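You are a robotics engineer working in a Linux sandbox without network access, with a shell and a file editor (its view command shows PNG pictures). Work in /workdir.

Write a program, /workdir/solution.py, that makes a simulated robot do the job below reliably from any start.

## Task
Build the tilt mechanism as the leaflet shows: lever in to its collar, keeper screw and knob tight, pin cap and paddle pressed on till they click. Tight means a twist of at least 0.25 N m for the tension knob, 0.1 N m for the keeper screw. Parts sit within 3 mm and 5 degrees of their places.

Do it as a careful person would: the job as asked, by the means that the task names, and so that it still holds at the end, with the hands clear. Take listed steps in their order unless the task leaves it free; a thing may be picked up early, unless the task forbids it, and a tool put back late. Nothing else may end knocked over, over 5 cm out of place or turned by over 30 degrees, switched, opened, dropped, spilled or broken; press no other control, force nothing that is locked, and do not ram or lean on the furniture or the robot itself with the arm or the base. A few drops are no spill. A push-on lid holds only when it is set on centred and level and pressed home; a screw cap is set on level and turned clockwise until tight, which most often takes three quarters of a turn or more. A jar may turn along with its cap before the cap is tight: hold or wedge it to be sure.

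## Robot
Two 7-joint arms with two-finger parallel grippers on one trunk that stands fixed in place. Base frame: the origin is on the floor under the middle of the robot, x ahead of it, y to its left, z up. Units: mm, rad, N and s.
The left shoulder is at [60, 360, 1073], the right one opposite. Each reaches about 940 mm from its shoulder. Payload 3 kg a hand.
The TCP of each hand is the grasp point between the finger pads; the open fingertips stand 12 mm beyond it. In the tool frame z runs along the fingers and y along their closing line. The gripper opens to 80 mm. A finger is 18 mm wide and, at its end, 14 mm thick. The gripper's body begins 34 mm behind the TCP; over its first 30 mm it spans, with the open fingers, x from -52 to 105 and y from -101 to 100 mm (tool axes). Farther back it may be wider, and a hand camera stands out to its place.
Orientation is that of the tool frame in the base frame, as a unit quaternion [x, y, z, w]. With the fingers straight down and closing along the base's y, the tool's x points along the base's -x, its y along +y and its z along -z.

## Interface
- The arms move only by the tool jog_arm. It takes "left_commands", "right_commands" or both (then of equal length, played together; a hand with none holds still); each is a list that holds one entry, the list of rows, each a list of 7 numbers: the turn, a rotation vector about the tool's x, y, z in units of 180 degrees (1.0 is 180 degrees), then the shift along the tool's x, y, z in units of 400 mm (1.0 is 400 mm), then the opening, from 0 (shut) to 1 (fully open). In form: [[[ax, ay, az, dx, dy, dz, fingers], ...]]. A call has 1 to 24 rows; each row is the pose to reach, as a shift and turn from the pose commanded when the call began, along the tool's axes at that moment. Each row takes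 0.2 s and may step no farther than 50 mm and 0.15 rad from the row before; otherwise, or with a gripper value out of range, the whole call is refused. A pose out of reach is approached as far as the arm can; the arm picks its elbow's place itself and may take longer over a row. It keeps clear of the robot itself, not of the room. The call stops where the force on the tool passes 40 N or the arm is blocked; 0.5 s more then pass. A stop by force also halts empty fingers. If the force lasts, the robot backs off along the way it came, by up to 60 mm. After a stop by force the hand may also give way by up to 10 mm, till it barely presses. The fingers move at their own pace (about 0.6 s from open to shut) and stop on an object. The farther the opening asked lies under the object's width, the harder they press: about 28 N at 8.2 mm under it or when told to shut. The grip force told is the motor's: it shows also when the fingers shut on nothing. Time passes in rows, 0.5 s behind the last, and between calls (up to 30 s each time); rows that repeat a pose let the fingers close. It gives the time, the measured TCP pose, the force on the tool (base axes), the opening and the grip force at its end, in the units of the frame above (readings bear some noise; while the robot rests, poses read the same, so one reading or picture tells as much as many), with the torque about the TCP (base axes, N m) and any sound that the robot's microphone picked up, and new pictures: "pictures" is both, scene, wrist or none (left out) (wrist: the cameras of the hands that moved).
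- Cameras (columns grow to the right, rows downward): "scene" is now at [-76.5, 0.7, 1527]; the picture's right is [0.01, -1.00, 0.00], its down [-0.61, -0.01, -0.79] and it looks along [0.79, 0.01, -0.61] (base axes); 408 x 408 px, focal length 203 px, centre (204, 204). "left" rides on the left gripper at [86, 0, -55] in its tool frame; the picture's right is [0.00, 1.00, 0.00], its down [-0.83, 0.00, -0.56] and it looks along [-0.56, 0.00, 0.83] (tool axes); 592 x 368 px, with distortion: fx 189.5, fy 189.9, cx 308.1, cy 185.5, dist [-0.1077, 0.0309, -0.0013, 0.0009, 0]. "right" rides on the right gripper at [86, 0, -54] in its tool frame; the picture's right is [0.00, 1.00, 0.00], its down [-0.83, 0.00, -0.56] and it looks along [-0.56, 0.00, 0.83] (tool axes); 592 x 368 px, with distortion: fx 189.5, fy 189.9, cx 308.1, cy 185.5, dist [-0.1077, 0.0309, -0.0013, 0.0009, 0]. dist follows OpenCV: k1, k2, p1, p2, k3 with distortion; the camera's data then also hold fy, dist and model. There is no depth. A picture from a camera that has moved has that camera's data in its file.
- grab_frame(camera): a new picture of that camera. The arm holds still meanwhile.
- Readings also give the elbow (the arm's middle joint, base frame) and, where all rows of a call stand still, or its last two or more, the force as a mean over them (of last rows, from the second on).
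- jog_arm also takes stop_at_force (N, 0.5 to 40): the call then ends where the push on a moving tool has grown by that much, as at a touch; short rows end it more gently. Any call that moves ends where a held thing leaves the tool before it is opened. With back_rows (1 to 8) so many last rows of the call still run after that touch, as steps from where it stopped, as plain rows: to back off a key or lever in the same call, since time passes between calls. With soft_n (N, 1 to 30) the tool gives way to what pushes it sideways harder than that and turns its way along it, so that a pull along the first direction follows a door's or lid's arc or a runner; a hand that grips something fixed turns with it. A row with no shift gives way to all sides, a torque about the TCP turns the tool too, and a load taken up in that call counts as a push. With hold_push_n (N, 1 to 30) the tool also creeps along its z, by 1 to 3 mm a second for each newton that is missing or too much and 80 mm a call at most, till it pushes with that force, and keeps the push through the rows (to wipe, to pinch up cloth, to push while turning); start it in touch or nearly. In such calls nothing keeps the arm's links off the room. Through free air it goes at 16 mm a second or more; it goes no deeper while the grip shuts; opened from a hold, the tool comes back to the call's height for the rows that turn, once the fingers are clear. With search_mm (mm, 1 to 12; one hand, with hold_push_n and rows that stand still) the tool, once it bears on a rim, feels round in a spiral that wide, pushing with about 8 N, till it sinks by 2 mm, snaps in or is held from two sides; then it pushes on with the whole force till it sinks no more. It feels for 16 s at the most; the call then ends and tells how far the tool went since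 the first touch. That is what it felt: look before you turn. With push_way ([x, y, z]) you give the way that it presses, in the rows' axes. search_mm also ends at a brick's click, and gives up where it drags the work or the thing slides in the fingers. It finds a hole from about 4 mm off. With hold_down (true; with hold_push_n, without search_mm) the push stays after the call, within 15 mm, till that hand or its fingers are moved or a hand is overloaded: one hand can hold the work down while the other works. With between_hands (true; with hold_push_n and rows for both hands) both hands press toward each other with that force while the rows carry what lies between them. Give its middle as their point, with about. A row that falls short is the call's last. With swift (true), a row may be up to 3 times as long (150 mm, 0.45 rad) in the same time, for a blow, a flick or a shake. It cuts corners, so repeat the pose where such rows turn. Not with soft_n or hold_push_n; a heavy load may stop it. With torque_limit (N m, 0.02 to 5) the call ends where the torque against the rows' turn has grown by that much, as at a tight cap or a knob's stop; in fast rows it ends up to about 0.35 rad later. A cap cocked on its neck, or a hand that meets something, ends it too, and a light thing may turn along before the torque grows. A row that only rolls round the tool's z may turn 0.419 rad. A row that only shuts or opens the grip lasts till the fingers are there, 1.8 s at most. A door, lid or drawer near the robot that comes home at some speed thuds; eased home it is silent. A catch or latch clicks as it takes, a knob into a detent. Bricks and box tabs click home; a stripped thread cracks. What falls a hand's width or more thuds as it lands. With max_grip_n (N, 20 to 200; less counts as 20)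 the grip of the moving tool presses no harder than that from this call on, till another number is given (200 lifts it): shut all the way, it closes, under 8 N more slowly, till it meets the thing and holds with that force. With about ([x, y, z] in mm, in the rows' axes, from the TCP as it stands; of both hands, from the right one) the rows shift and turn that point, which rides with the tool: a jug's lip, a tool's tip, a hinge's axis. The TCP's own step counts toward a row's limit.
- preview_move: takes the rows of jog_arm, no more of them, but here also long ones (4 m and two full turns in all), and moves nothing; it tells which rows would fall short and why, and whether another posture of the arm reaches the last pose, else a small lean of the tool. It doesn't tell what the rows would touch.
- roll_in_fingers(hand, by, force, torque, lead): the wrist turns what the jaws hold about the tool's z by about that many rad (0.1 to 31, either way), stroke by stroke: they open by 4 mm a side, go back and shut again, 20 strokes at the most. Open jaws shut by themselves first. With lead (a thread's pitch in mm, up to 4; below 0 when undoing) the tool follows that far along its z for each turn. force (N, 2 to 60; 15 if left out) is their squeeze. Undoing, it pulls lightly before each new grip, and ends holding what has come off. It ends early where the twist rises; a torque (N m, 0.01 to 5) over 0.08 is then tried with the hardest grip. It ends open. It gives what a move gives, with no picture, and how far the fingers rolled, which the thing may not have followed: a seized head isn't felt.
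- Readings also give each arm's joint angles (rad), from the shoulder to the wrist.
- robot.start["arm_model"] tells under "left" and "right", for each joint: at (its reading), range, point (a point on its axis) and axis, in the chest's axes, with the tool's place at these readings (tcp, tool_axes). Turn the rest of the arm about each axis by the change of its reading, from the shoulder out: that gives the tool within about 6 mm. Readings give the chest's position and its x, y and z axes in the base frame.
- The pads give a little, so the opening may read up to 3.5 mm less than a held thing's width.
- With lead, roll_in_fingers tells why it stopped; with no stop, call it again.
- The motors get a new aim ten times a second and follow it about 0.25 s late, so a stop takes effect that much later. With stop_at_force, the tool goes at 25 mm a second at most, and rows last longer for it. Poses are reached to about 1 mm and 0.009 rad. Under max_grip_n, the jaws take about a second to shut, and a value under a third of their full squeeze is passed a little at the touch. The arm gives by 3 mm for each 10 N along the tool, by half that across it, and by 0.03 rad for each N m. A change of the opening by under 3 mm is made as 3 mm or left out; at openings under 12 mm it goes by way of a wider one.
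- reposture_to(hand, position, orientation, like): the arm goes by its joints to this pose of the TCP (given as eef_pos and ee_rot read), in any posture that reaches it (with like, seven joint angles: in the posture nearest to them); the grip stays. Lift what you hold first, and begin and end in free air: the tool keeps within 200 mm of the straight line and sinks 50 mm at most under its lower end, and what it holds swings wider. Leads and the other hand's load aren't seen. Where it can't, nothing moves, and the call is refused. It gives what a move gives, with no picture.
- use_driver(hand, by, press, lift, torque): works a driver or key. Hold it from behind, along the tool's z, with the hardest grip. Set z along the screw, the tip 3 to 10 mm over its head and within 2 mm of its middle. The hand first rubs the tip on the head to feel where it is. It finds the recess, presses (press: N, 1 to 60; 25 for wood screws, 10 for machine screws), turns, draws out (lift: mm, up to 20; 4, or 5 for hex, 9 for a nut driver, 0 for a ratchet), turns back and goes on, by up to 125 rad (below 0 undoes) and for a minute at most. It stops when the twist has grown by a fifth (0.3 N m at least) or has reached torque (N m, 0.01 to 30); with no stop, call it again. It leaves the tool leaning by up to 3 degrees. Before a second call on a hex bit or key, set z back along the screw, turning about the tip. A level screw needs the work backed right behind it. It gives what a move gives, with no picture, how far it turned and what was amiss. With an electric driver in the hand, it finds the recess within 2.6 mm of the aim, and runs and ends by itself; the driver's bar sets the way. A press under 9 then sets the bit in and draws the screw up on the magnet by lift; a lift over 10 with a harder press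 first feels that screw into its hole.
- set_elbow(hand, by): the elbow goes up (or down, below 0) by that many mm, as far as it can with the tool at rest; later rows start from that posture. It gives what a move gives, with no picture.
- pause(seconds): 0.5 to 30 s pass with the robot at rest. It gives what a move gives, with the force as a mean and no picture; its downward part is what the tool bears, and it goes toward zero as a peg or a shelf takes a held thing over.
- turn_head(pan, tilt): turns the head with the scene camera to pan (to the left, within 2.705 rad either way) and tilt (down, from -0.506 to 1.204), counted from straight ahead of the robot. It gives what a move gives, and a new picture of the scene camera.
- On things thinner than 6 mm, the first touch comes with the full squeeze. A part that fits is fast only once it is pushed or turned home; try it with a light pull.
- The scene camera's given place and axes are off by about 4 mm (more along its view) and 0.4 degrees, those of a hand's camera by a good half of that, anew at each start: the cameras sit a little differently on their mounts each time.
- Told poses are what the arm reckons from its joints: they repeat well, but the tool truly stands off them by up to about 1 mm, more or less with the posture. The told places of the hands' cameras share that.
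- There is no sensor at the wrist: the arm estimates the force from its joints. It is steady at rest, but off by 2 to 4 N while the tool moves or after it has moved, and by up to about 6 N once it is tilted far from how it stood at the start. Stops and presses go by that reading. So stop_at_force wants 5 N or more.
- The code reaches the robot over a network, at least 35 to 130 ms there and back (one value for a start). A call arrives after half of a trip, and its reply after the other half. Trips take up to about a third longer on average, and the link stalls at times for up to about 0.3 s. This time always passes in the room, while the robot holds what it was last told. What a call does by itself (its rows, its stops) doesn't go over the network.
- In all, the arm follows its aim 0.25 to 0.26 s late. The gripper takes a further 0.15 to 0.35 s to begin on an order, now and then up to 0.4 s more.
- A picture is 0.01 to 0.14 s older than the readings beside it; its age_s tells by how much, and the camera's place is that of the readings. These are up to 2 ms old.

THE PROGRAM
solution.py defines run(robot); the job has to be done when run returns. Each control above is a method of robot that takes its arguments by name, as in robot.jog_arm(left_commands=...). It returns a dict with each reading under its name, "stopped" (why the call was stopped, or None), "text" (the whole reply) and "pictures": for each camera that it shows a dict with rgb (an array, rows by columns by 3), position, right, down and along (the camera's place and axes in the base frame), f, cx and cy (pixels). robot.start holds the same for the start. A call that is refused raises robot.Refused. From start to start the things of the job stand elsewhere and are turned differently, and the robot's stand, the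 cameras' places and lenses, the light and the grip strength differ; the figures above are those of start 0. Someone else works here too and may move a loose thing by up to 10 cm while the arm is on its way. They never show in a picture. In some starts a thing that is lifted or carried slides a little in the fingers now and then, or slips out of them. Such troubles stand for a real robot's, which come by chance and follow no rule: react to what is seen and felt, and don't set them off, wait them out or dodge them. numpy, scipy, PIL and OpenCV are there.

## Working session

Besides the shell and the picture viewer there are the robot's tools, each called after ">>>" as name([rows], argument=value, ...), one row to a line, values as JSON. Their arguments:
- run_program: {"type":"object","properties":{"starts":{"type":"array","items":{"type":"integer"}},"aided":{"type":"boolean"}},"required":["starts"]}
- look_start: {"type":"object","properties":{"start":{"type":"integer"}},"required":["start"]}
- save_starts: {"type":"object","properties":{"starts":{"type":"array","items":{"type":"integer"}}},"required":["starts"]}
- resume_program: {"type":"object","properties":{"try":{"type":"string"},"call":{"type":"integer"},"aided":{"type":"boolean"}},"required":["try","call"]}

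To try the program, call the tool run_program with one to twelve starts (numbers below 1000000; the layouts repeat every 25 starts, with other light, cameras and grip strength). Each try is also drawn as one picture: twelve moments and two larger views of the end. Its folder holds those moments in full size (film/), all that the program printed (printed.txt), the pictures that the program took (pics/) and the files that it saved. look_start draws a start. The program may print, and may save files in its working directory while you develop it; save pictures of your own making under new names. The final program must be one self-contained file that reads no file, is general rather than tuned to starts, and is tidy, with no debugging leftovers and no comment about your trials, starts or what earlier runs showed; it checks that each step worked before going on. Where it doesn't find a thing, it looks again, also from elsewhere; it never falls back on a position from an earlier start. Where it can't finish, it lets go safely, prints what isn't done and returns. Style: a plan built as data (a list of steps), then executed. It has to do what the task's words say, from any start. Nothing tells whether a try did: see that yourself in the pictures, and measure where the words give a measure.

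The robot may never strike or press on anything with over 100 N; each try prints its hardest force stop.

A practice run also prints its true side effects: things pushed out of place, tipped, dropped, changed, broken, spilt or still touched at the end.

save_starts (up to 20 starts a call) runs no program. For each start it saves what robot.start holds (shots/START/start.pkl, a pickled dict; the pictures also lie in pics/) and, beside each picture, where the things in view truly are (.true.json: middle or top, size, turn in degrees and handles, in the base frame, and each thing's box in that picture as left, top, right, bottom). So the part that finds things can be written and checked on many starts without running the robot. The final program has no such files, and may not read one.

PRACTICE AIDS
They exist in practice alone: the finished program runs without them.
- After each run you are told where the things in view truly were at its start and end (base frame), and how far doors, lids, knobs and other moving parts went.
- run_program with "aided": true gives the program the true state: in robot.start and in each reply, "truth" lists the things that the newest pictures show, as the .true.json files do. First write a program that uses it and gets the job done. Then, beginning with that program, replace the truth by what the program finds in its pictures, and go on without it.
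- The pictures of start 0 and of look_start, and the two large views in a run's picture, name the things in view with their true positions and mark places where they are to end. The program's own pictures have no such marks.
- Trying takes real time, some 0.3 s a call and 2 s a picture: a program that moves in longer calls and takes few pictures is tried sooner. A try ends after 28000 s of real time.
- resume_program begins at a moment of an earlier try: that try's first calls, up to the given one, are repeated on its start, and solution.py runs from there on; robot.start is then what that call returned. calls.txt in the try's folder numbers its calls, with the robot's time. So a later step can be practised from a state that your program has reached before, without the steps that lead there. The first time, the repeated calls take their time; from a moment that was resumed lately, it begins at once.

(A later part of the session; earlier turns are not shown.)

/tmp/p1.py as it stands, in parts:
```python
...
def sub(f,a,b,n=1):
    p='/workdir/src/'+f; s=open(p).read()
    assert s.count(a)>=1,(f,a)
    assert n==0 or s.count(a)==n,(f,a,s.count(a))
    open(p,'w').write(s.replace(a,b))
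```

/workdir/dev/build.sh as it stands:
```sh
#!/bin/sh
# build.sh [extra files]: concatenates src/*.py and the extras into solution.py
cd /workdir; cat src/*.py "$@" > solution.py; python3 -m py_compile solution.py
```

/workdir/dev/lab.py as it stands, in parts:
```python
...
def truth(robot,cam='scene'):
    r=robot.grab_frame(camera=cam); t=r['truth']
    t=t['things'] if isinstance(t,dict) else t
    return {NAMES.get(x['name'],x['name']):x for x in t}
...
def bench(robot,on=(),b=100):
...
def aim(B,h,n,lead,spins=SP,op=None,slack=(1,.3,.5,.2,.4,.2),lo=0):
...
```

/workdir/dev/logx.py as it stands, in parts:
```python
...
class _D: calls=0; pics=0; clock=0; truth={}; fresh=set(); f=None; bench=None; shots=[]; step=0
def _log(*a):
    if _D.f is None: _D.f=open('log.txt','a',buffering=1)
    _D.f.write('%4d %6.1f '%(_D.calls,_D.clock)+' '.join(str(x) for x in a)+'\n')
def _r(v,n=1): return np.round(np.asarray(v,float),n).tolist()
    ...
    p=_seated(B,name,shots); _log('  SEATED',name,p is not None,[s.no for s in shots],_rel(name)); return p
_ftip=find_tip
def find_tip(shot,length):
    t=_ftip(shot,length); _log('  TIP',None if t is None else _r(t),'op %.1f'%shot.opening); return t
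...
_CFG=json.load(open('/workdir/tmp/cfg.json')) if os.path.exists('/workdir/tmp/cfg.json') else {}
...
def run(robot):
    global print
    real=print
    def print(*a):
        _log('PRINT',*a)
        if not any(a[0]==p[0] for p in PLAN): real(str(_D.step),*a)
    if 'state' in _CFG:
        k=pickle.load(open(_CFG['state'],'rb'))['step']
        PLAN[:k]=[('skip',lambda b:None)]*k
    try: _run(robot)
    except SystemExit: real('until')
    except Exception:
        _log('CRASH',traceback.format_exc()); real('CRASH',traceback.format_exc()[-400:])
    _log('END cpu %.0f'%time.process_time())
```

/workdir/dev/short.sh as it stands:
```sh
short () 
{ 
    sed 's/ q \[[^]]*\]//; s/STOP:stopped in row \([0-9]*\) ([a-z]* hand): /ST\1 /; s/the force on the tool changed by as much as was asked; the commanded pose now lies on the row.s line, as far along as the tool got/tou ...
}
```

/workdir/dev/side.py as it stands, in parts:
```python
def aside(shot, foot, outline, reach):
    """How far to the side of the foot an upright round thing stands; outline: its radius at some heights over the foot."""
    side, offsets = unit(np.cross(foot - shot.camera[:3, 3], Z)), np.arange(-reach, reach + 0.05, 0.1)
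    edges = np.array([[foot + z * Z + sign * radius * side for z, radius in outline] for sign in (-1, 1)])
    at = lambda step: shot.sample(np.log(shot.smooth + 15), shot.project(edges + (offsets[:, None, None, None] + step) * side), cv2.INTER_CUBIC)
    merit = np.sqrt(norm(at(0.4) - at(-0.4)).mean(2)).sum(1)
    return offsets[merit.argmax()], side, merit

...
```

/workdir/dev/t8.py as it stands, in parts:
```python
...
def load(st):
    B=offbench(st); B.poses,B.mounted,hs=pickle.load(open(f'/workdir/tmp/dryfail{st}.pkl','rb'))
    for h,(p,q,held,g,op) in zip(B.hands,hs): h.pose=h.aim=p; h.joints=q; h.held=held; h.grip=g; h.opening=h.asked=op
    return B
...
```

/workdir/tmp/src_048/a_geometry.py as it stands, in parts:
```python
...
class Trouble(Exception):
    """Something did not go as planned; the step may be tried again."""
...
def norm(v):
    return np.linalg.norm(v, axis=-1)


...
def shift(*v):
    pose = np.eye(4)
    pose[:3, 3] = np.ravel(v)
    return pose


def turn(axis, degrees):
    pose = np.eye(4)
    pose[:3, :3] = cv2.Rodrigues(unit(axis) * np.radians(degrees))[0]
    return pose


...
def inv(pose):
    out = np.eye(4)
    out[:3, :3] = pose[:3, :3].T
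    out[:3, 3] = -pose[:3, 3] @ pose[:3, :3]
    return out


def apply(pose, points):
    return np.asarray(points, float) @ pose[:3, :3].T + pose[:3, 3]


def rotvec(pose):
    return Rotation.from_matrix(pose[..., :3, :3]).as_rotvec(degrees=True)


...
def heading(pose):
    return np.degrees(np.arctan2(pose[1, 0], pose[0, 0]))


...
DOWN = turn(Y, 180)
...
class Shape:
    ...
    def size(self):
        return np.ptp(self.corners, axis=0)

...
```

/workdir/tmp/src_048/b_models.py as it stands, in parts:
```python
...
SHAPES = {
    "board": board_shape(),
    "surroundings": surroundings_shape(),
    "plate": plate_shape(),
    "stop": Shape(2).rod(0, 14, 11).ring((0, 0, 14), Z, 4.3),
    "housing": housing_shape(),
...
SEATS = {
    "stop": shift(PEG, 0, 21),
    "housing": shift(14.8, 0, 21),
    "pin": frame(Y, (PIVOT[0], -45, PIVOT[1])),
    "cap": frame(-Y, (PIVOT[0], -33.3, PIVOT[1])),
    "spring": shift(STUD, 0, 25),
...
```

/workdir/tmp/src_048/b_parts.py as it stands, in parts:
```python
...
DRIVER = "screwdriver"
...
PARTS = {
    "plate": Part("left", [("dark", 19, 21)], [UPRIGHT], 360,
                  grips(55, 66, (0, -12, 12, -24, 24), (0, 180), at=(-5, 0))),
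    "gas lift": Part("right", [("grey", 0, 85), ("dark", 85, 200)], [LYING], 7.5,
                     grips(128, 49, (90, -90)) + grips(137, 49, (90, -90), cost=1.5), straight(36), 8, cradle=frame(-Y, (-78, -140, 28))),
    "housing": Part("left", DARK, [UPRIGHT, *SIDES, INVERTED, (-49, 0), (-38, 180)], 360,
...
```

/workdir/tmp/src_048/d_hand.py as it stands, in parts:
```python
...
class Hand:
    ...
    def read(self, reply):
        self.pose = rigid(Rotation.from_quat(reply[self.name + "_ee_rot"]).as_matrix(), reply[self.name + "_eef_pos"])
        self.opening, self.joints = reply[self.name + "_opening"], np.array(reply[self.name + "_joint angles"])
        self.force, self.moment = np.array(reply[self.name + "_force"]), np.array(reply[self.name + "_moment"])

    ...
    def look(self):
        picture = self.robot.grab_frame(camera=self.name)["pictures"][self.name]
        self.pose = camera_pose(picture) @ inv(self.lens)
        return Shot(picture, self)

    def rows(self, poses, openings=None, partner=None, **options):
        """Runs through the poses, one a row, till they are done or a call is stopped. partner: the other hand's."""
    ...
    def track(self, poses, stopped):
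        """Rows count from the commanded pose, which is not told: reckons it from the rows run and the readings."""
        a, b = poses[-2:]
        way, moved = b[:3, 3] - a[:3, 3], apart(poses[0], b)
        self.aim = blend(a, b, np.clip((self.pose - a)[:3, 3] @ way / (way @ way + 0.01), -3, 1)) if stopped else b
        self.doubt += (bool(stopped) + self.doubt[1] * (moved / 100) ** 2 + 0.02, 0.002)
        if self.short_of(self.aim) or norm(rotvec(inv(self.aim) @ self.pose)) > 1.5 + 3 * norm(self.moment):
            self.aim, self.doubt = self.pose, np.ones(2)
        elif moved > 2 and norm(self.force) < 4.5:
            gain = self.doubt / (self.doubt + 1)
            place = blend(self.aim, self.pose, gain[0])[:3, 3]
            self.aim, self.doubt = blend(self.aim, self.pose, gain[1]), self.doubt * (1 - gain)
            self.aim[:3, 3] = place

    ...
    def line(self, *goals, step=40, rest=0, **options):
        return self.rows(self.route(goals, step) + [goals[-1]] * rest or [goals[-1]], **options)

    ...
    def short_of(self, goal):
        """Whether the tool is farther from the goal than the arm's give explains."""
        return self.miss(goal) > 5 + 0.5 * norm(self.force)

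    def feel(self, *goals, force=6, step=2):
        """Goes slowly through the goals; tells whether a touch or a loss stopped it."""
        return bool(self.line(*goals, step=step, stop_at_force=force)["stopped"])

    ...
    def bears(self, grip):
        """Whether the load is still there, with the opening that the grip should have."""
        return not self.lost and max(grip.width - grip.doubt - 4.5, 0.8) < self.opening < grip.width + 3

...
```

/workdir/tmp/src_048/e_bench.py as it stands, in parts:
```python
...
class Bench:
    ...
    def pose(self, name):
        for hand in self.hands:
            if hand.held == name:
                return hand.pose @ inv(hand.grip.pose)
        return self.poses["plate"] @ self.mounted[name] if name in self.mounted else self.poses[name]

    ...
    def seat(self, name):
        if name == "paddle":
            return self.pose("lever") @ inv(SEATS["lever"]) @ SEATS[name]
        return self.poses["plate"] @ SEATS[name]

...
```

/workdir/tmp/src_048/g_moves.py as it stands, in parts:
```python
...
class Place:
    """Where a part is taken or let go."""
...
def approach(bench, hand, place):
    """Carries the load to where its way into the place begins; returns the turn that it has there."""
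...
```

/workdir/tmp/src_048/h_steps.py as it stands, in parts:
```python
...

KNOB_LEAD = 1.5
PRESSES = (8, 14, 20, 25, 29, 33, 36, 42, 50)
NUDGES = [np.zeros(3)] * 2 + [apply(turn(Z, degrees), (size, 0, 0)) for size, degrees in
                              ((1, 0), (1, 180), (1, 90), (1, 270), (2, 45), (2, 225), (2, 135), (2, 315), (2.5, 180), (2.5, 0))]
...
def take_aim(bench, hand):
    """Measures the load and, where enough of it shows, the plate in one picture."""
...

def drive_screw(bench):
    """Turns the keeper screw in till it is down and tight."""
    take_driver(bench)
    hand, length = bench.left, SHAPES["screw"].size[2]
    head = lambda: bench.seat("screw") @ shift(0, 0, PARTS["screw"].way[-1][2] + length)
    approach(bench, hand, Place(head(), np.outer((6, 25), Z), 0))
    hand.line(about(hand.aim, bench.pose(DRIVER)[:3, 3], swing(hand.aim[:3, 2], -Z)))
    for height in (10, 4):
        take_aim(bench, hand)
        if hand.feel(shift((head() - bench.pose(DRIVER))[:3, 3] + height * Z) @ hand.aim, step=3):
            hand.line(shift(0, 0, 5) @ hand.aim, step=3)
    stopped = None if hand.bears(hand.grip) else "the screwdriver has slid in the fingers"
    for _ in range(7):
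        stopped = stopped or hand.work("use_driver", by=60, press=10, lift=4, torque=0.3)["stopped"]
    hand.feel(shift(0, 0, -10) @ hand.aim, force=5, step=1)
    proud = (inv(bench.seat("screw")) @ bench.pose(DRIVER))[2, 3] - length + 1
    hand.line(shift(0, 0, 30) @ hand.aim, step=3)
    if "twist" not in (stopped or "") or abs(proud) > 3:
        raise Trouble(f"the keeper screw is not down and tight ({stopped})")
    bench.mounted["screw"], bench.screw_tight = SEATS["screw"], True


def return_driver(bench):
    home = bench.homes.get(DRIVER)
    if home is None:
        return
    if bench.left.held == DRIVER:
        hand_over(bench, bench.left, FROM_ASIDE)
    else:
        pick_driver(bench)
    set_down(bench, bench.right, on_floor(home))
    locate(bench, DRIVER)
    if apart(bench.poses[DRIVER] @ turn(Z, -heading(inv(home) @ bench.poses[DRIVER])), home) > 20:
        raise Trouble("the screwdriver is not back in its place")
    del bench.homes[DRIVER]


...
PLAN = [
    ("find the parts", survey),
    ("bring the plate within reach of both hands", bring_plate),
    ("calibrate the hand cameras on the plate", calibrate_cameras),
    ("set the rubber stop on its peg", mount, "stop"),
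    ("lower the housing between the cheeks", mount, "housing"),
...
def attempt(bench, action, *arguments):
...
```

```bash
cd /workdir
cat dev/lab_drv.py; cat dev/res.py; . dev/short.sh; awk '$1>=448' runs/043_start28/log.txt | grep -v "LOOK\|FIT\|====" | short 200 | head -30
```

```text
def hold_plate(bench, hand):
    spots = apply(bench.poses["plate"], [(x, -72, 18) for x in (65, 45)])
    tips = [turn(Z, heading(bench.poses["plate"]) + spin) @ turn(Y, pitch) @ DOWN @ shift(-9.2, 0, -12.4) for spin in (90, 75, 105, 60) for pitch in (-40, -48)]
    ways = [[shift(spot + up * Z) @ tip for up in (4, 10, 30)] for spot in spots for tip in tips]
    best, _ = bench.rate(hand, ways, 0, bench.cloud(hand), np.arange(len(ways)) * 0.1, 0)
    _log('best', best)
    bench.travel(hand, ways[best][-1], 0)
    hand.feel(ways[best][0], step=4)
    hand.feel(shift(0, 0, -12) @ ways[best][0], force=5, step=1)
    hand.line(shift(0, 0, -6) @ hand.aim, step=2)

def tell(bench, what):
    bench.left.look(); print(what, _r(bench.left.pose[:3, 3]), 'FL', _r(bench.left.force), 'FR', _r(bench.right.force), [(n, _D.truth[n]['centre'], _D.truth[n]['tilt']) for n in ('screw', 'knob', 'plate')], _D.truth['screw']['yaw'])

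def lab(bench):
    hand = bench.left
    head = lambda: bench.seat("screw") @ shift(0, 0, PARTS["screw"].way[-1][2] + SHAPES["screw"].size[2])
    try:
        hold_plate(bench, bench.right)
        tell(bench, 'held')
        take_aim(bench, hand)
        hand.feel(shift((head() - bench.pose(DRIVER))[:3, 3] + 4 * Z) @ hand.aim, step=3)
        start = hand.aim
        hand.feel(shift(0, 0, -14) @ hand.aim, force=5, step=1)
        tell(bench, 'touch')
        hand.line(shift(0, 0, -3) @ hand.aim, step=1, rest=2)
        tell(bench, 'press')
        hand.line(start, step=4)
        for _ in range(5):
            reply = hand.work("use_driver", by=60, press=10, lift=4, torque=0.3)
            tell(bench, '%s %s %.0f' % (reply['turned'], reply['stopped'], _D.clock))
            if reply['stopped']: break
    except Trouble as t:
        print(t)
    raise SystemExit
PLAN[14] = ('lab', lab)
"""res.py RUN CALL: prepares tmp/cfg.json to resume from the picture taken at CALL"""
import sys,pickle,json
run,call=sys.argv[1],int(sys.argv[2])
s=pickle.load(open(f'/workdir/runs/{run}/shots/{call:04d}.pkl','rb'))['state']
pickle.dump(s,open('/workdir/tmp/st.pkl','wb'))
json.dump({'state':'/workdir/tmp/st.pkl','start':f'/workdir/runs/{run}/start.pkl'},open('/workdir/tmp/cfg.json','w'))
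print('step',s['step'],'calls',s['calls'])
 448    0.0 PRINT skip
 448    0.0 PRINT skip
 448    0.0 PRINT skip
 448    0.0 PRINT skip
 448    0.0 PRINT skip
 448    0.0 PRINT skip
 448    0.0 PRINT skip
 448    0.0 PRINT skip
 448    0.0 PRINT skip
 448    0.0 PRINT skip
 448    0.0 PRINT skip
 448    0.0 PRINT skip
 448    0.0 PRINT skip
 448    0.0 PRINT skip
 448    0.0 PRINT lab
 448    0.0 best 4
 449 1029.4 r {right: 3} p [469.9, -420.2, 1039.9] z [0.01, 0.0, -1.0] F [-0.1, -1.5, 0.7] op 0.0   lab>hold_plate>travel>fingers
 450 1033.5 r {right: 17} p [726.4, -46.3, 861.5] z [-0.04, 0.61, -0.79] F [-0.6, 0.9, 0.0] op 0.0   lab>hold_plate>travel>follow
 451 1036.7 r {right: 3, saf: np.float64(11.757165767847438)} p [742.3, -26.0, 812.9] z [-0.04, 0.64, -0.77] F [-1.9, 1.1, 0.8] op 0.0   lab>hold_plate>travel>follow
 452 1038.7 r {right: 7, saf: 6} p [742.1, -25.5, 786.5] z [-0.04, 0.64, -0.77] F [-1.3, 0.1, 1.0] op 0.0   lab>hold_plate>feel
 453 1040.7 r {right: 13, saf: 5} p [742.1, -25.3, 782.2] z [-0.04, 0.64, -0.77] F [-1.6, 0.6, 1.2] op 0.0 ST7 touch  lab>hold_plate>feel
 454 1041.8 r {right: 3} p [742.3, -25.3, 782.1] z [-0.03, 0.64, -0.77] F [-3.8, 0.0, 11.2] op 0.0   lab>hold_plate
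 455 1041.8 PRINT held [611.6, 28.0, 1010.9] FL [0.4, -1.5, -2.3] FR [-3.8, 0.0, 11.2] [('screw', [611.0, 30.0, 810.0], 0), ('knob', [757.0, 47.0, 840.0], 0), ('plate', [693.0, 60.0, 790.0], 0)] -15.0
 457 1043.2 l {left: 3, saf: 6} p [611.5, 28.1, 1004.3] z [-0.0, -0.0, -1.0] F [0.1, -1.9, -1.0] op 29.0   lab>feel
 458 1046.2 l {left: 14, saf: 5} p [611.8, 27.5, 996.6] z [0.0, -0.01, -1.0] F [1.8, -2.6, -0.5] op 29.0 ST13 touch  lab>feel
 459 1046.2 PRINT touch [612.0, 27.1, 996.6] FL [1.8, -2.6, -0.5] FR [-1.4, 0.7, 0.6] [('screw', [610.0, 29.0, 809.0], 1), ('knob', [756.0, 46.0, 841.0], 1), ('plate', [693.0, 59.0, 790.0], 1)] -16.0
 460 1047.8 l {left: 5} p [612.1, 27.4, 996.1] z [-0.0, -0.01, -1.0] F [1.1, -3.3, 3.8] op 29.0   lab
 461 1047.8 PRINT press [612.1, 27.2, 996.2] FL [1.1, -3.3, 3.8] FR [-1.5, 1.0, 0.8] [('screw', [610.0, 29.0, 809.0], 1), ('knob', [755.0, 45.0, 841.0], 1), ('plate', [692.0, 59.0, 790.0], 1)] -17.0
 462 1049.1 l {left: 3} p [611.9, 27.6, 1004.3] z [-0.0, -0.0, -1.0] F [-0.2, -1.8, -3.0] op 29.0   lab
 463 1057.8 l use_ {hand: left, by: 60, press: 10, lift: 4, torque: 0.3} p [612.0, 27.2, 995.4] z [0.0, -0.01, -1.0] F [0.6, -3.5, 3.2] op 29.0 STOP:the wrist has no room to roll ['turned: 0.0', 'stop
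```

```bash
cd /workdir; cat > dev/res.py <<'E'
"""res.py RUN CALL [RUN CALL ...]: prepares tmp/cfg.json to resume from the pictures taken at these calls"""
import sys,pickle,json
cfg=[]
for run,call in zip(sys.argv[1::2],map(int,sys.argv[2::2])):
    s=pickle.load(open(f'/workdir/runs/{run}/shots/{call:04d}.pkl','rb'))['state']
    pickle.dump(s,open(f'/workdir/tmp/st_{run}_{call}.pkl','wb'))
    cfg.append({'state':f'/workdir/tmp/st_{run}_{call}.pkl','start':f'/workdir/runs/{run}/start.pkl','at':[h['pose'][:3,3].tolist() for h in s['hands']]})
    print(run,'step',s['step'],'calls',s['calls'])
json.dump({'choices':cfg},open('/workdir/tmp/cfg.json','w'))
E
python3 - <<'E'
p='/workdir/dev/logx.py'; s=open(p).read()
s=s.replace('''    real=print
''','''    real=print
    if 'choices' in _CFG:
        r=robot.start; pic=next(iter(r['pictures'].values()))
        _CFG.update(min(_CFG['choices'],key=lambda c:min(norm(np.array(a)-(r.get(h+'_eef_pos') or [0,0,0])) for a,h in zip(c['at'],('left','right'))) if 'left_eef_pos' not in r else norm(np.array(c['at'][0])-r['left_eef_pos'])+norm(np.array(c['at'][1])-r['right_eef_pos'])))
''')
open(p,'w').write(s)
E
for s in 52 39 40; do grep -E "LOOK drive_screw>take_aim" runs/048_start$s/log.txt | head -2; done;  grep -E "^ *(408|409|411) " runs/048_start52/log.txt | grep -v "FIT\|LOOK" | cut -c1-200; python3 - <<'E'
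import pickle; s=pickle.load(open('/workdir/runs/048_start52/start.pkl','rb')); print(s['arm_model']['left']['range'], s['arm_model']['left']['axis'][6], s['arm_model']['left']['tool_axes'])
E
sed -n '/^def turn/,/^class Shape/p' src/a_geometry.py | grep -A3 "^def " | grep -v "^--" | grep "def \|\"\"\"" 
```

```text
 408  934.0 l LOOK drive_screw>take_aim
 410  935.7 l LOOK drive_screw>take_aim
 510 1173.5 l LOOK drive_screw>take_aim
 512 1175.4 l LOOK drive_screw>take_aim
 447 1036.8 l LOOK drive_screw>take_aim
 449 1038.7 l LOOK drive_screw>take_aim
 409  935.7 l jog_ {left: 5, saf: 6} p [625.2, 119.3, 1013.3] z [-0.0, 0.0, -1.0] F [-1.4, -0.1, -0.2] op 28.4 q [0.3, 0.3, 0.1, 1.9, -0.0, 1.0, 0.0]   drive_screw>feel
 411  937.0 l jog_ {left: 3, saf: 6} p [625.1, 119.2, 1007.5] z [-0.0, 0.0, -1.0] F [-1.8, -0.8, -0.2] op 28.4 q [0.3, 0.3, 0.1, 1.9, -0.0, 1.0, 0.0]   drive_screw>feel
[[-2.86234, 2.86234], [-1.72788, 1.72788], [-2.86234, 2.86234], [0.10472, 3.03687], [-2.86234, 2.86234], [-0.57596, 3.12414], [-3.64774, 2.07694]] [0.0, 0.0001, 1.0] [[-1.0, 0.0002, 0.0], [0.0002, 1.0, -0.0001], [0.0, -0.0001, -1.0]]
def turn(axis, degrees):
def twist(v):
    """The pose that shifts by v[:3] and turns by the rotation vector v[3:]."""
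def rigid(rotation, origin):
    """A pose from a rotation matrix that may have been rounded."""
def inv(pose):
def apply(pose, points):
def rotvec(pose):
def apart(a, b):
    """How far two poses differ; a degree counts as 1 mm."""
def heading(pose):
def angle(a, b):
def swing(a, b):
    """The least turn that takes direction a to direction b."""
def frame(z, origin=(0, 0, 0)):
    """A pose whose z axis is the given direction and whose y axis is level."""
def about(pose, point, rotation):
def blend(a, b, share):
```

```bash
cd /workdir; sed -n '408,413p' runs/048_start52/calls.txt | cut -c1-120; head -3 runs/043_start28/calls.txt | cut -c1-200; grep -n "448" runs/038_start28/calls.txt | cut -c1-100 | head -3; grep -E "^ *448 " runs/038_start28/log.txt | head -2 | cut -c1-100
cat > dev/lab_drv.py <<'E'

def tell(bench, what):
    bench.left.look(); t = _D.truth
    _log('TELL', what, t['screw']['centre'], t['screw']['yaw'], t['screw']['tilt'], 'drv', t[DRIVER]['centre'], t[DRIVER]['tilt'])

def lab(bench):
    hand = bench.left
    head = lambda: bench.seat("screw") @ shift(0, 0, PARTS["screw"].way[-1][2] + SHAPES["screw"].size[2])
    try:
        take_aim(bench, hand)
        tip = inv(hand.grip.pose)[:3, 3]
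        upright = turn(Z, heading(hand.aim) + np.degrees(1.57 - hand.joints[6]) - 180) @ DOWN
        at = lambda point, degrees: shift(point) @ turn(Z, -degrees) @ upright @ shift(-tip)
        now = lambda: apply(hand.pose, tip)
        axis = head()[:3, 3]
        top = axis[2]
        _log('axis', _r(axis), 'tip', _r(tip))
        tell(bench, 'start')
        degrees = np.degrees(1.57 - hand.joints[6])
        axis[2] = top + 4
        for stroke in range(14):
            up = axis * (1, 1, 0) + (max(axis[2], now()[2]) + 5) * Z
            hand.rows([shift(0, 0, up[2] - now()[2]) @ hand.aim] * 2)
            hand.rows([at(up, d) for d in np.linspace(degrees, 0, int(abs(degrees) / 7.5) + 2)[1:]])
            hand.feel(at(up - 16 * Z, 0), force=5, step=1)
            row = ['land %s' % _r(now() - (*axis[:2], top))]
            for first in (0, 90, 180):
                axis[2] = now()[2]
                reply = hand.rows([at(axis, d) for d in np.linspace(first, first + 90, 19)[1:]], hold_push_n=10, torque_limit=0.3)
                degrees = first + 90
                hand.aim[2, 3] = hand.pose[2, 3]
                off = (now() - axis) @ hand.pose[:3, 1]
                row.append('z %.1f y %.1f M %.2f F %.0f' % (now()[2] - top, off, hand.moment[2], hand.force[2]))
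                if reply['stopped']:
                    row.append(reply['stopped']); break
            print(stroke, ' | '.join(row), 'op %.1f' % hand.opening)
            tell(bench, 'stroke')
            if reply['stopped']: break
    except Trouble as t:
        print(t)
    raise SystemExit
PLAN[14] = ('lab', lab)
E
python3 dev/res.py 048_start52 410 048_start39 512 048_start40 449; sh dev/build.sh dev/logx.py dev/lab_drv.py; python3 - <<'E'
exec(open('/workdir/dev/base.py').read())
print(heading(DOWN), heading(turn(Z,30)@DOWN))
E
```

```text
408 934.1 s grab_frame
409 935.7 s jog_arm
410 935.7 s grab_frame
411 937.0 s jog_arm
412 990.0 s use_driver
413 991.6 s jog_arm
1 0.0 s grab_frame
2 1.6 s jog_arm
3 1.7 s grab_frame
448:448 1027.8 s grab_frame
 448 1027.7 l LOOK drive_screw>take_aim
 448 1027.7   FIT fit_plate plate shots [448] sup 0.59 n 571 moved [-0.1, 0.4, -1.9] turned [-0.0, -
048_start52 step 14 calls 410
048_start39 step 14 calls 512
048_start40 step 14 calls 449
180.0 -150.0
```

>>> resume_program(try="048_start52", call=410, aided=true)

```text
start 52: the program ran to its end; ended at 1160 s after 73 calls; force stops 0; side effects: tilt driver is still touched; picture: runs/049_start52/film.png
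truly, at the start (base frame, mm): mechanism plate middle [798.0, 141.0, 790.0], turned -89.0 degrees; rubber stop middle [837.0, 315.0, 756.0], turned -48.0 degrees; rocker housing middle [701.0, 299.0, 787.0], turned -89.0 degrees; pivot pin middle [630.0, 419.0, 763.0], turned -179.0 degrees; tension spring middle [845.0, 413.0, 769.0], turned -106.0 degrees; spring sleeve middle [703.0, 543.0, 767.0], turned -46.0 degrees; spring washer middle [759.0, 425.0, 758.0], turned -89.0 degrees; height lever middle [632.0, -92.0, 763.0], turned -179.0 degrees; lever keeper middle [740.0, 9.0, 769.0], turned -149.0 degrees; short gas lift middle [694.0, -141.0, 777.0], turned 1.0 degrees; pin cap middle [732.0, -282.0, 757.0], turned 96.0 degrees; tension knob middle [788.0, 497.0, 770.0], turned -55.0 degrees; keeper screw middle [614.0, -334.0, 753.0], turned 26.0 degrees; height paddle middle [775.0, -149.0, 757.0], turned 95.0 degrees; cross screwdriver middle [847.0, -149.0, 764.0], turned -89.0 degrees; mechanism parts board middle [769.0, 100.0, 757.0], turned -89.0 degrees
truly, at the end (base frame, mm): mechanism plate middle [712.0, 153.0, 790.0], turned -99.0 degrees; rocker housing middle [727.0, 152.0, 808.0], turned -99.0 degrees; pivot pin middle [718.0, 155.0, 791.0], turned -9.0 degrees; tension spring middle [776.0, 143.0, 794.0], turned -130.0 degrees; spring sleeve middle [776.0, 142.0, 792.0], turned 125.0 degrees; spring washer middle [776.0, 144.0, 816.0], turned -159.0 degrees; height lever middle [656.0, 93.0, 799.0], turned 168.0 degrees; lever keeper middle [647.0, 118.0, 808.0], turned -100.0 degrees; short gas lift middle [693.0, -141.0, 777.0], turned 1.0 degrees; pin cap middle [712.0, 111.0, 791.0], turned -8.0 degrees; tension knob middle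 [776.0, 143.0, 840.0], turned -100.0 degrees; keeper screw middle [631.0, 121.0, 804.0], turned 152.0 degrees; height paddle middle [775.0, -149.0, 757.0], turned 88.0 degrees; cross screwdriver middle [629.0, 126.0, 912.0], turned 176.0 degrees; mechanism parts board middle [769.0, 100.0, 757.0], turned -89.0 degrees
14 0 land [0.2, 0.7, -0.0] | z -2.0 y 0.3 M 0.03 F 8 | z -2.5 y 1.4 M 0.16 F 8 | z -2.5 y 1.9 M 0.12 F 9 op 28.4
14 1 land [-0.4, 1.2, -1.3] | z -1.7 y 0.4 M 0.03 F 7 | z -2.8 y 1.6 M 0.01 F 7 | z -3.0 y 1.6 M 0.11 F 10 op 28.4
14 2 land [-1.1, 1.2, -3.1] | z -3.2 y 0.8 M 0.22 F 10 | z -3.7 y 2.0 M 0.10 F 9 | z -4.0 y 1.5 M 0.09 F 11 op 28.4
14 3 land [0.4, -0.5, -0.5] | z -1.0 y -0.7 M 0.21 F 9 | z -1.1 y 0.4 M 0.09 F 9 | z -1.6 y -0.1 M 0.01 F 9 op 28.4
14 4 land [0.7, 0.4, -1.3] | z -1.8 y -0.2 M -0.03 F 8 | z -2.1 y -0.3 M 0.11 F 9 | z -2.4 y -0.1 M 0.18 F 9 op 28.4
14 5 land [-2.3, 1.3, -2.0] | z -2.3 y -0.3 M 0.07 F 10 | z -3.9 y 1.2 M 0.18 F 8 | z -4.3 y 0.5 M -0.06 F 9 op 28.4
14 6 land [0.1, 0.7, -4.2] | z -4.5 y -0.3 M -0.04 F 10 | z -5.1 y 1.4 M 0.16 F 11 | z -5.5 y 0.9 M -0.06 F 8 op 28.4
14 7 land [-0.5, 0.5, -5.4] | z -5.6 y -0.1 M -0.01 F 8 | z -6.1 y 1.8 M 0.03 F 10 | z -6.7 y 1.1 M 0.13 F 9 op 28.4
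14 8 land [-0.3, 1.2, -6.4] | z -6.9 y -0.5 M 0.08 F 8 | z -7.3 y 0.5 M 0.16 F 8 | z -7.7 y 2.4 M 0.05 F -1 | stopped in row 4 (left hand): the torque grew by the amount asked; the commanded pose is now the measured one op 28.4
until
```

```bash
cd /workdir; grep -E "TELL|axis" runs/049_start52/log.txt | cut -c1-150; grep -B3 -A1 "torque grew" runs/049_start52/log.txt | head -5 | cut -c1-260
```

```text
 411    0.0 axis [630.2, 120.2, 818.8] tip [-4.8, 2.5, 184.3]
 412    0.0 TELL start [630.0, 121.0, 810.0] 171.0 0 drv [625.0, 116.0, 930.0] 87
 419  956.3 TELL stroke [630.0, 121.0, 810.0] -100.0 0 drv [636.0, 124.0, 917.0] 87
 427  985.1 TELL stroke [630.0, 121.0, 809.0] 72.0 0 drv [635.0, 124.0, 916.0] 87
 435 1011.5 TELL stroke [631.0, 121.0, 808.0] 168.0 0 drv [636.0, 124.0, 916.0] 87
 443 1037.7 TELL stroke [631.0, 121.0, 808.0] -76.0 0 drv [636.0, 125.0, 918.0] 86
 451 1063.1 TELL stroke [631.0, 121.0, 807.0] 19.0 0 drv [635.0, 125.0, 917.0] 86
 459 1087.2 TELL stroke [631.0, 121.0, 806.0] 162.0 0 drv [636.0, 124.0, 914.0] 87
 467 1111.5 TELL stroke [631.0, 121.0, 806.0] -103.0 0 drv [636.0, 124.0, 913.0] 87
 475 1137.9 TELL stroke [631.0, 121.0, 805.0] -12.0 0 drv [636.0, 124.0, 912.0] 87
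 483 1160.0 TELL stroke [631.0, 121.0, 804.0] 152.0 0 drv [629.0, 126.0, 912.0] 87
 479 1149.6 l jog_ {left: 16, saf: 5} p [630.3, 115.2, 996.6] z [-0.0, 0.0, -1.0] F [-2.8, -0.4, 0.1] op 28.4 q [0.3, 0.3, 0.1, 1.9, -0.0, 1.0, 1.6] STOP:stopped in row 8 (left hand): the force on the tool changed by as much as was asked; the commanded pose no
 480 1153.7 l jog_ {left: 18, hold_push_n: 10, torque_limit: 0.3} p [625.3, 119.3, 996.1] z [0.0, -0.0, -1.0] F [-2.2, -0.9, 8.0] op 28.4 q [0.2, 0.3, 0.2, 1.9, -0.1, 1.0, 0.0]   lab
 481 1157.9 l jog_ {left: 18, hold_push_n: 10, torque_limit: 0.3} p [630.4, 124.9, 995.7] z [-0.0, -0.0, -1.0] F [-2.1, -0.2, 7.7] op 28.4 q [0.0, 0.3, 0.4, 1.9, -0.1, 1.0, -1.5]   lab
 482 1160.0 l jog_ {left: 18, hold_push_n: 10, torque_limit: 0.3} p [633.0, 125.5, 995.3] z [0.01, -0.0, -1.0] F [-1.5, -0.3, -0.6] op 28.4 q [-0.0, 0.3, 0.5, 1.9, -0.2, 1.0, -1.8] STOP:stopped in row 4 (left hand): the torque grew by the amount asked; the com
 482 1160.0 PRINT 8 land [-0.3, 1.2, -6.4] | z -6.9 y -0.5 M 0.08 F 8 | z -7.3 y 0.5 M 0.16 F 8 | z -7.7 y 2.4 M 0.05 F -1 | stopped in row 4 (left hand): the torque grew by the amount asked; the commanded pose is now the measured one op 28.4
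```

```bash
cd /workdir
cat > /tmp/e.py <<'E'
exec(open('/tmp/p1.py').read())
s=open('/workdir/src/h_steps.py').read()
a=s.index('def drive_screw'); b=s.index('def return_driver')
s=s[:a]+'''def stroke(bench, hand, spot, yaw):
    """Winds the screwdriver back to the yaw, sets its tip on the spot, presses, and turns it by three quarters.

    Returns how far below the spot the tip has got, and whether the twist stopped the turn twice over.
    """
    at = lambda z, degrees: shift(*spot[:2], z) @ turn(Z, yaw - degrees) @ hand.grip.pose
    turned = lambda: (yaw - heading(bench.pose(DRIVER)) + 45) % 360 - 45
    hand.line(*(at(spot[2] + 6, degrees) for degrees in np.linspace(turned(), 0, 5)), step=5)
    hand.feel(at(spot[2] - 13, 0), force=5, step=1)
    stops, end = 0, 270
    while stops < 2:
        z = (hand.aim @ inv(hand.grip.pose))[2, 3]
        reply = hand.rows([at(z, degrees) for degrees in np.arange(end, turned() + 2, -5)[::-1]], hold_push_n=10, torque_limit=0.3)
        if "torque" not in (reply["stopped"] or ""):
            break
        stops, end = stops + 1, turned() + 25
    depth = spot[2] - bench.pose(DRIVER)[2, 3]
    hand.aim[2, 3] = hand.pose[2, 3]
    hand.line(shift(0, 0, depth + 6) @ hand.aim, step=3)
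    return depth, stops == 2


def drive_screw(bench):
    """Turns the keeper screw in till it is down and tight; after a stroke that gains no depth, aims a little aside."""
    take_driver(bench)
    hand = bench.left
    head = lambda: bench.seat("screw") @ shift(0, 0, PARTS["screw"].way[-1][2] + SHAPES["screw"].size[2])
    approach(bench, hand, Place(head(), np.outer((6, 25), Z), 0))
    take_aim(bench, hand)
    yaw = heading(bench.pose(DRIVER)) + np.degrees(hand.arm.limits[6, 1] - 0.5 - hand.joints[6])
    depth, tight, misses = 0, False, 0
    while not tight and depth < DRIVEN[1] and misses < len(NUDGES) and hand.bears(hand.grip):
        before, (depth, tight) = depth, stroke(bench, hand, head()[:3, 3] + NUDGES[misses], yaw)
        misses += depth < before + 0.4
    hand.line(shift(0, 0, 25) @ hand.aim, step=10)
    if not (tight and DRIVEN[0] < depth < DRIVEN[1]):
        raise Trouble("the keeper screw is not down and tight")
    bench.mounted["screw"], bench.screw_tight = SEATS["screw"], True


'''+s[b:]
open('/workdir/src/h_steps.py','w').write(s)
sub('h_steps.py','''KNOB_LEAD = 1.5
''','''KNOB_LEAD = 1.5
DRIVEN = (5.5, 10)  # how far below the loose screw's top the screwdriver's tip lies once the screw is down
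''')
sub('d_hand.py','''        if self.short_of(self.aim) or norm(rotvec(inv(self.aim) @ self.pose)) > 1.5 + 3 * norm(self.moment):
''','''        askew = norm(rotvec(inv(self.aim) @ self.pose)) > 1.5 + 3 * norm(self.moment)
        if askew or self.short_of(self.aim) or "now the measured one" in (stopped or ""):
''')
E
python3 /tmp/e.py; cat > dev/lab_drv.py <<'E'

take_driver = lambda bench: None
def lab(bench):
    attempt(bench, drive_screw); bench.left.look(); print(_D.truth['screw'])
    raise SystemExit
PLAN[14] = ('lab', lab)
E
python3 - <<'E'
p='/workdir/dev/logx.py'; s=open(p).read()
s=s.replace('''_ftip=find_tip
''','''_stroke=stroke
def stroke(B,h,spot,yaw):
    r=_stroke(B,h,spot,yaw); h.look(); t=_D.truth['screw']
    _log('  STROKE depth %.1f'%r[0],r[1],'spot',_r(spot),'screw',t['centre'],t['yaw'],t.get('tilt'),'op %.1f'%h.opening); return r
_ftip=find_tip
''')
open(p,'w').write(s)
E
sh dev/build.sh dev/logx.py dev/lab_drv.py; python3 -c "import solution"
```

```text
(no output)
```

>>> resume_program(try="048_start52", call=410, aided=true)

```text
start 52: the program ran to its end; ended at 1249 s after 99 calls; force stops 0; side effects: tilt driver is still touched; picture: runs/050_start52/film.png
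truly, at the start (base frame, mm): mechanism plate middle [798.0, 141.0, 790.0], turned -89.0 degrees; rubber stop middle [837.0, 315.0, 756.0], turned -48.0 degrees; rocker housing middle [701.0, 299.0, 787.0], turned -89.0 degrees; pivot pin middle [630.0, 419.0, 763.0], turned -179.0 degrees; tension spring middle [845.0, 413.0, 769.0], turned -106.0 degrees; spring sleeve middle [703.0, 543.0, 767.0], turned -46.0 degrees; spring washer middle [759.0, 425.0, 758.0], turned -89.0 degrees; height lever middle [632.0, -92.0, 763.0], turned -179.0 degrees; lever keeper middle [740.0, 9.0, 769.0], turned -149.0 degrees; short gas lift middle [694.0, -141.0, 777.0], turned 1.0 degrees; pin cap middle [732.0, -282.0, 757.0], turned 96.0 degrees; tension knob middle [788.0, 497.0, 770.0], turned -55.0 degrees; keeper screw middle [614.0, -334.0, 753.0], turned 26.0 degrees; height paddle middle [775.0, -149.0, 757.0], turned 95.0 degrees; cross screwdriver middle [847.0, -149.0, 764.0], turned -89.0 degrees; mechanism parts board middle [769.0, 100.0, 757.0], turned -89.0 degrees
truly, at the end (base frame, mm): mechanism plate middle [712.0, 153.0, 790.0], turned -99.0 degrees; rocker housing middle [727.0, 152.0, 808.0], turned -99.0 degrees; pivot pin middle [718.0, 155.0, 791.0], turned -9.0 degrees; tension spring middle [776.0, 143.0, 794.0], turned -130.0 degrees; spring sleeve middle [776.0, 142.0, 792.0], turned 125.0 degrees; spring washer middle [776.0, 144.0, 816.0], turned -159.0 degrees; height lever middle [656.0, 93.0, 799.0], turned 167.0 degrees; lever keeper middle [647.0, 117.0, 808.0], turned -99.0 degrees; short gas lift middle [693.0, -141.0, 777.0], turned 1.0 degrees; pin cap middle [711.0, 111.0, 791.0], turned -8.0 degrees; tension knob middle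 [776.0, 143.0, 840.0], turned -100.0 degrees; keeper screw middle [631.0, 121.0, 806.0], turned 148.0 degrees; height paddle middle [775.0, -149.0, 757.0], turned 89.0 degrees; cross screwdriver middle [629.0, 124.0, 946.0], turned 112.0 degrees; mechanism parts board middle [769.0, 100.0, 757.0], turned -89.0 degrees
14   trouble: the keeper screw is not down and tight
14 {'name': 'keeper screw', 'centre': [631.0, 121.0, 806.0], 'size': [11.0, 11.0, 16.0], 'yaw': 148.0, 'tilt': 0, 'foot_top_z': [798.0, 814.0]}
until
```

```bash
cd /workdir; . dev/short.sh; grep -E "STROKE|torque grew|TROUBLE|CRASH" runs/050_start52/log.txt | short 190; echo; awk '/STEP 6 press/{c++} c>=1' runs/048_start43/log.txt | grep -E "PICK|pick>pick>f|refit|CONFIRM" | short 170 | head -24
```

```text
 419  958.9   STROKE depth 2.8 False spot [630.2, 120.1, 818.8] screw [630.0, 121.0, 810.0] -99.0 0 op 28.4
 427  983.9   STROKE depth 3.5 False spot [630.2, 120.1, 818.8] screw [630.0, 121.0, 809.0] -9.0 0 op 28.4
 435 1008.2   STROKE depth 1.3 False spot [630.2, 120.1, 818.8] screw [631.0, 121.0, 808.0] 82.0 0 op 28.4
 443 1032.0   STROKE depth -2.0 False spot [630.2, 120.1, 818.8] screw [631.0, 121.0, 807.0] 174.0 0 op 28.4
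 451 1056.8   STROKE depth -0.4 False spot [631.2, 120.1, 818.8] screw [631.0, 121.0, 807.0] -93.0 0 op 28.4
 456 1082.5 l {left: 24, hold_push_n: 10, torque_limit: 0.3} p [631.3, 120.2, 996.5] z [0.02, 0.02, -1.0] F [-0.7, -0.7, 0.1] op 28.4 ST20 the torque grew by the amount asked; the commanded 
 459 1085.6   STROKE depth 6.6 False spot [631.2, 120.1, 818.8] screw [631.0, 121.0, 807.0] -93.0 0 op 28.4
 467 1111.6   STROKE depth 8.3 False spot [631.2, 120.1, 818.8] screw [631.0, 121.0, 806.0] 147.0 0 op 28.4
 475 1138.2   STROKE depth 8.3 False spot [631.2, 120.1, 818.8] screw [631.0, 121.0, 806.0] 147.0 0 op 28.4
 483 1165.4   STROKE depth 8.9 False spot [629.2, 120.1, 818.8] screw [631.0, 121.0, 806.0] 148.0 0 op 28.4
 491 1193.8   STROKE depth 9.2 False spot [629.2, 120.1, 818.8] screw [631.0, 121.0, 806.0] 148.0 0 op 28.4
 499 1223.4   STROKE depth 9.2 False spot [630.2, 121.1, 818.8] screw [631.0, 121.0, 806.0] 148.0 0 op 28.8
 504 1243.6 l {left: 24, hold_push_n: 10, torque_limit: 0.3} p [630.8, 118.1, 992.4] z [-0.02, 0.02, -1.0] F [-0.3, 0.9, -1.5] op 28.8 ST5 the torque grew by the amount asked; the commanded 
 507 1247.3   STROKE depth 10.7 False spot [630.2, 119.1, 818.8] screw [631.0, 121.0, 806.0] 148.0 0 op 28.8
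 508 1248.5 TROUBLE the keeper screw is not down and tight lab>drive_screw

 144  280.2   CONFIRM cap True err[0.3, 0.3, 0.4] tilt 0 z [0.0, -0.0, 1.0]
 144  280.2   PICK cap right grip 0 w 17 lean 28 cost 3.6 to [704.7, 20.7, 792.0]
 147  287.7   FIT refit cap shots [147] sup 0.70 n 67 moved [-1.0, -0.4, -0.0] turned [0.0, -0.0, 0.0] err[-0.7, -0.1, 0.3] tilt 0
 148  290.7 r {right: 10, saf: 6} p [740.4, -112.8, 780.2] z [-0.39, 0.24, -0.89] F [0.0, -0.7, 3.0] op 28.8 ST10 touch  press_on>bring>fetch>pick>pick>feel
 149  292.1 r {right: 8, saf: 6} p [740.3, -111.9, 779.0] z [-0.39, 0.23, -0.89] F [-0.8, 0.3, 5.5] op 28.8 ST4 touch  press_on>bring>fetch>pick>pick>feel
 150  294.6 r {right: 10, saf: 12} p [739.6, -113.0, 828.3] z [-0.4, 0.24, -0.88] F [0.5, -1.8, 0.6] op 28.8   press_on>bring>fetch>pick>pick>feel
 159  311.6   CONFIRM cap True err[0.2, -0.2, 0.4] tilt 0 z [-0.0, -0.0, 1.0]
 159  311.6   PICK cap right grip 0 w 17 lean 28 cost 6.7 to [704.9, 20.5, 792.0]
 162  319.1   FIT refit cap shots [162] sup 0.66 n 67 moved [-1.0, 0.7, -0.0] turned [0.0, -0.0, -0.0] err[-0.7, 0.5, 0.3] tilt 0
 163  321.9 r {right: 10, saf: 6} p [740.5, -111.9, 779.7] z [-0.4, 0.23, -0.89] F [0.2, -1.3, 1.6] op 28.2 ST10 touch  press_on>bring>fetch>pick>pick>feel
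 164  323.3 r {right: 7, saf: 6} p [739.9, -112.0, 778.5] z [-0.4, 0.23, -0.89] F [0.1, 0.2, 3.6] op 28.2 ST4 touch  press_on>bring>fetch>pick>pick>feel
 165  325.8 r {right: 10, saf: 12} p [738.9, -112.5, 827.6] z [-0.4, 0.24, -0.88] F [-0.4, -1.1, 0.1] op 28.2   press_on>bring>fetch>pick>pick>feel
 174  344.1   CONFIRM cap True err[0.0, 0.1, 0.4] tilt 0 z [-0.0, 0.0, 1.0]
 174  344.1   PICK cap right grip 0 w 17 lean 28 cost 9.6 to [704.6, 20.7, 792.0]
 177  351.8   FIT refit cap shots [177] sup 0.56 n 67 moved [0.2, -1.0, -0.0] turned [-0.0, -0.0, -0.0] err[0.2, -0.9, 0.3] tilt 0
 178  354.6 r {right: 9, saf: 6} p [740.8, -112.8, 778.0] z [-0.4, 0.23, -0.89] F [-1.1, -0.2, 2.4] op 29.0 ST9 touch  press_on>bring>fetch>pick>pick>feel
 179  356.1 r {right: 7, saf: 6} p [741.2, -112.7, 776.8] z [-0.4, 0.22, -0.89] F [-0.7, 1.6, 3.9] op 29.0 ST5 touch  press_on>bring>fetch>pick>pick>feel
 180  358.7 r {right: 10, saf: 12} p [740.1, -114.6, 825.6] z [-0.41, 0.24, -0.88] F [-0.6, -1.2, 0.4] op 29.0   press_on>bring>fetch>pick>pick>feel
 189  375.5   CONFIRM cap True err[0.4, 0.6, 0.4] tilt 0 z [0.0, -0.0, 1.0]
 189  375.5   PICK cap right grip 0 w 17 lean 28 cost 12.7 to [704.9, 20.9, 792.0]
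 192  382.9   FIT refit cap shots [192] sup 0.63 n 67 moved [-0.7, -1.2, -0.0] turned [0.0, -0.0, 0.0] err[-0.3, -0.6, 0.3] tilt 0
 193  385.6 r {right: 10, saf: 6} p [740.2, -112.7, 775.4] z [-0.4, 0.23, -0.89] F [-0.5, 1.1, 4.6] op 28.5   press_on>bring>fetch>pick>pick>feel
 194  386.8 r {right: 4, saf: 6} p [741.5, -113.1, 774.5] z [-0.4, 0.23, -0.89] F [-0.6, -0.3, 1.9] op 28.5 ST3 touch  press_on>bring>fetch>pick>pick>feel
 195  389.3 r {right: 10, saf: 12} p [740.2, -113.9, 824.9] z [-0.41, 0.24, -0.88] F [0.1, -0.9, 0.0] op 28.5   press_on>bring>fetch>pick>pick>feel
```

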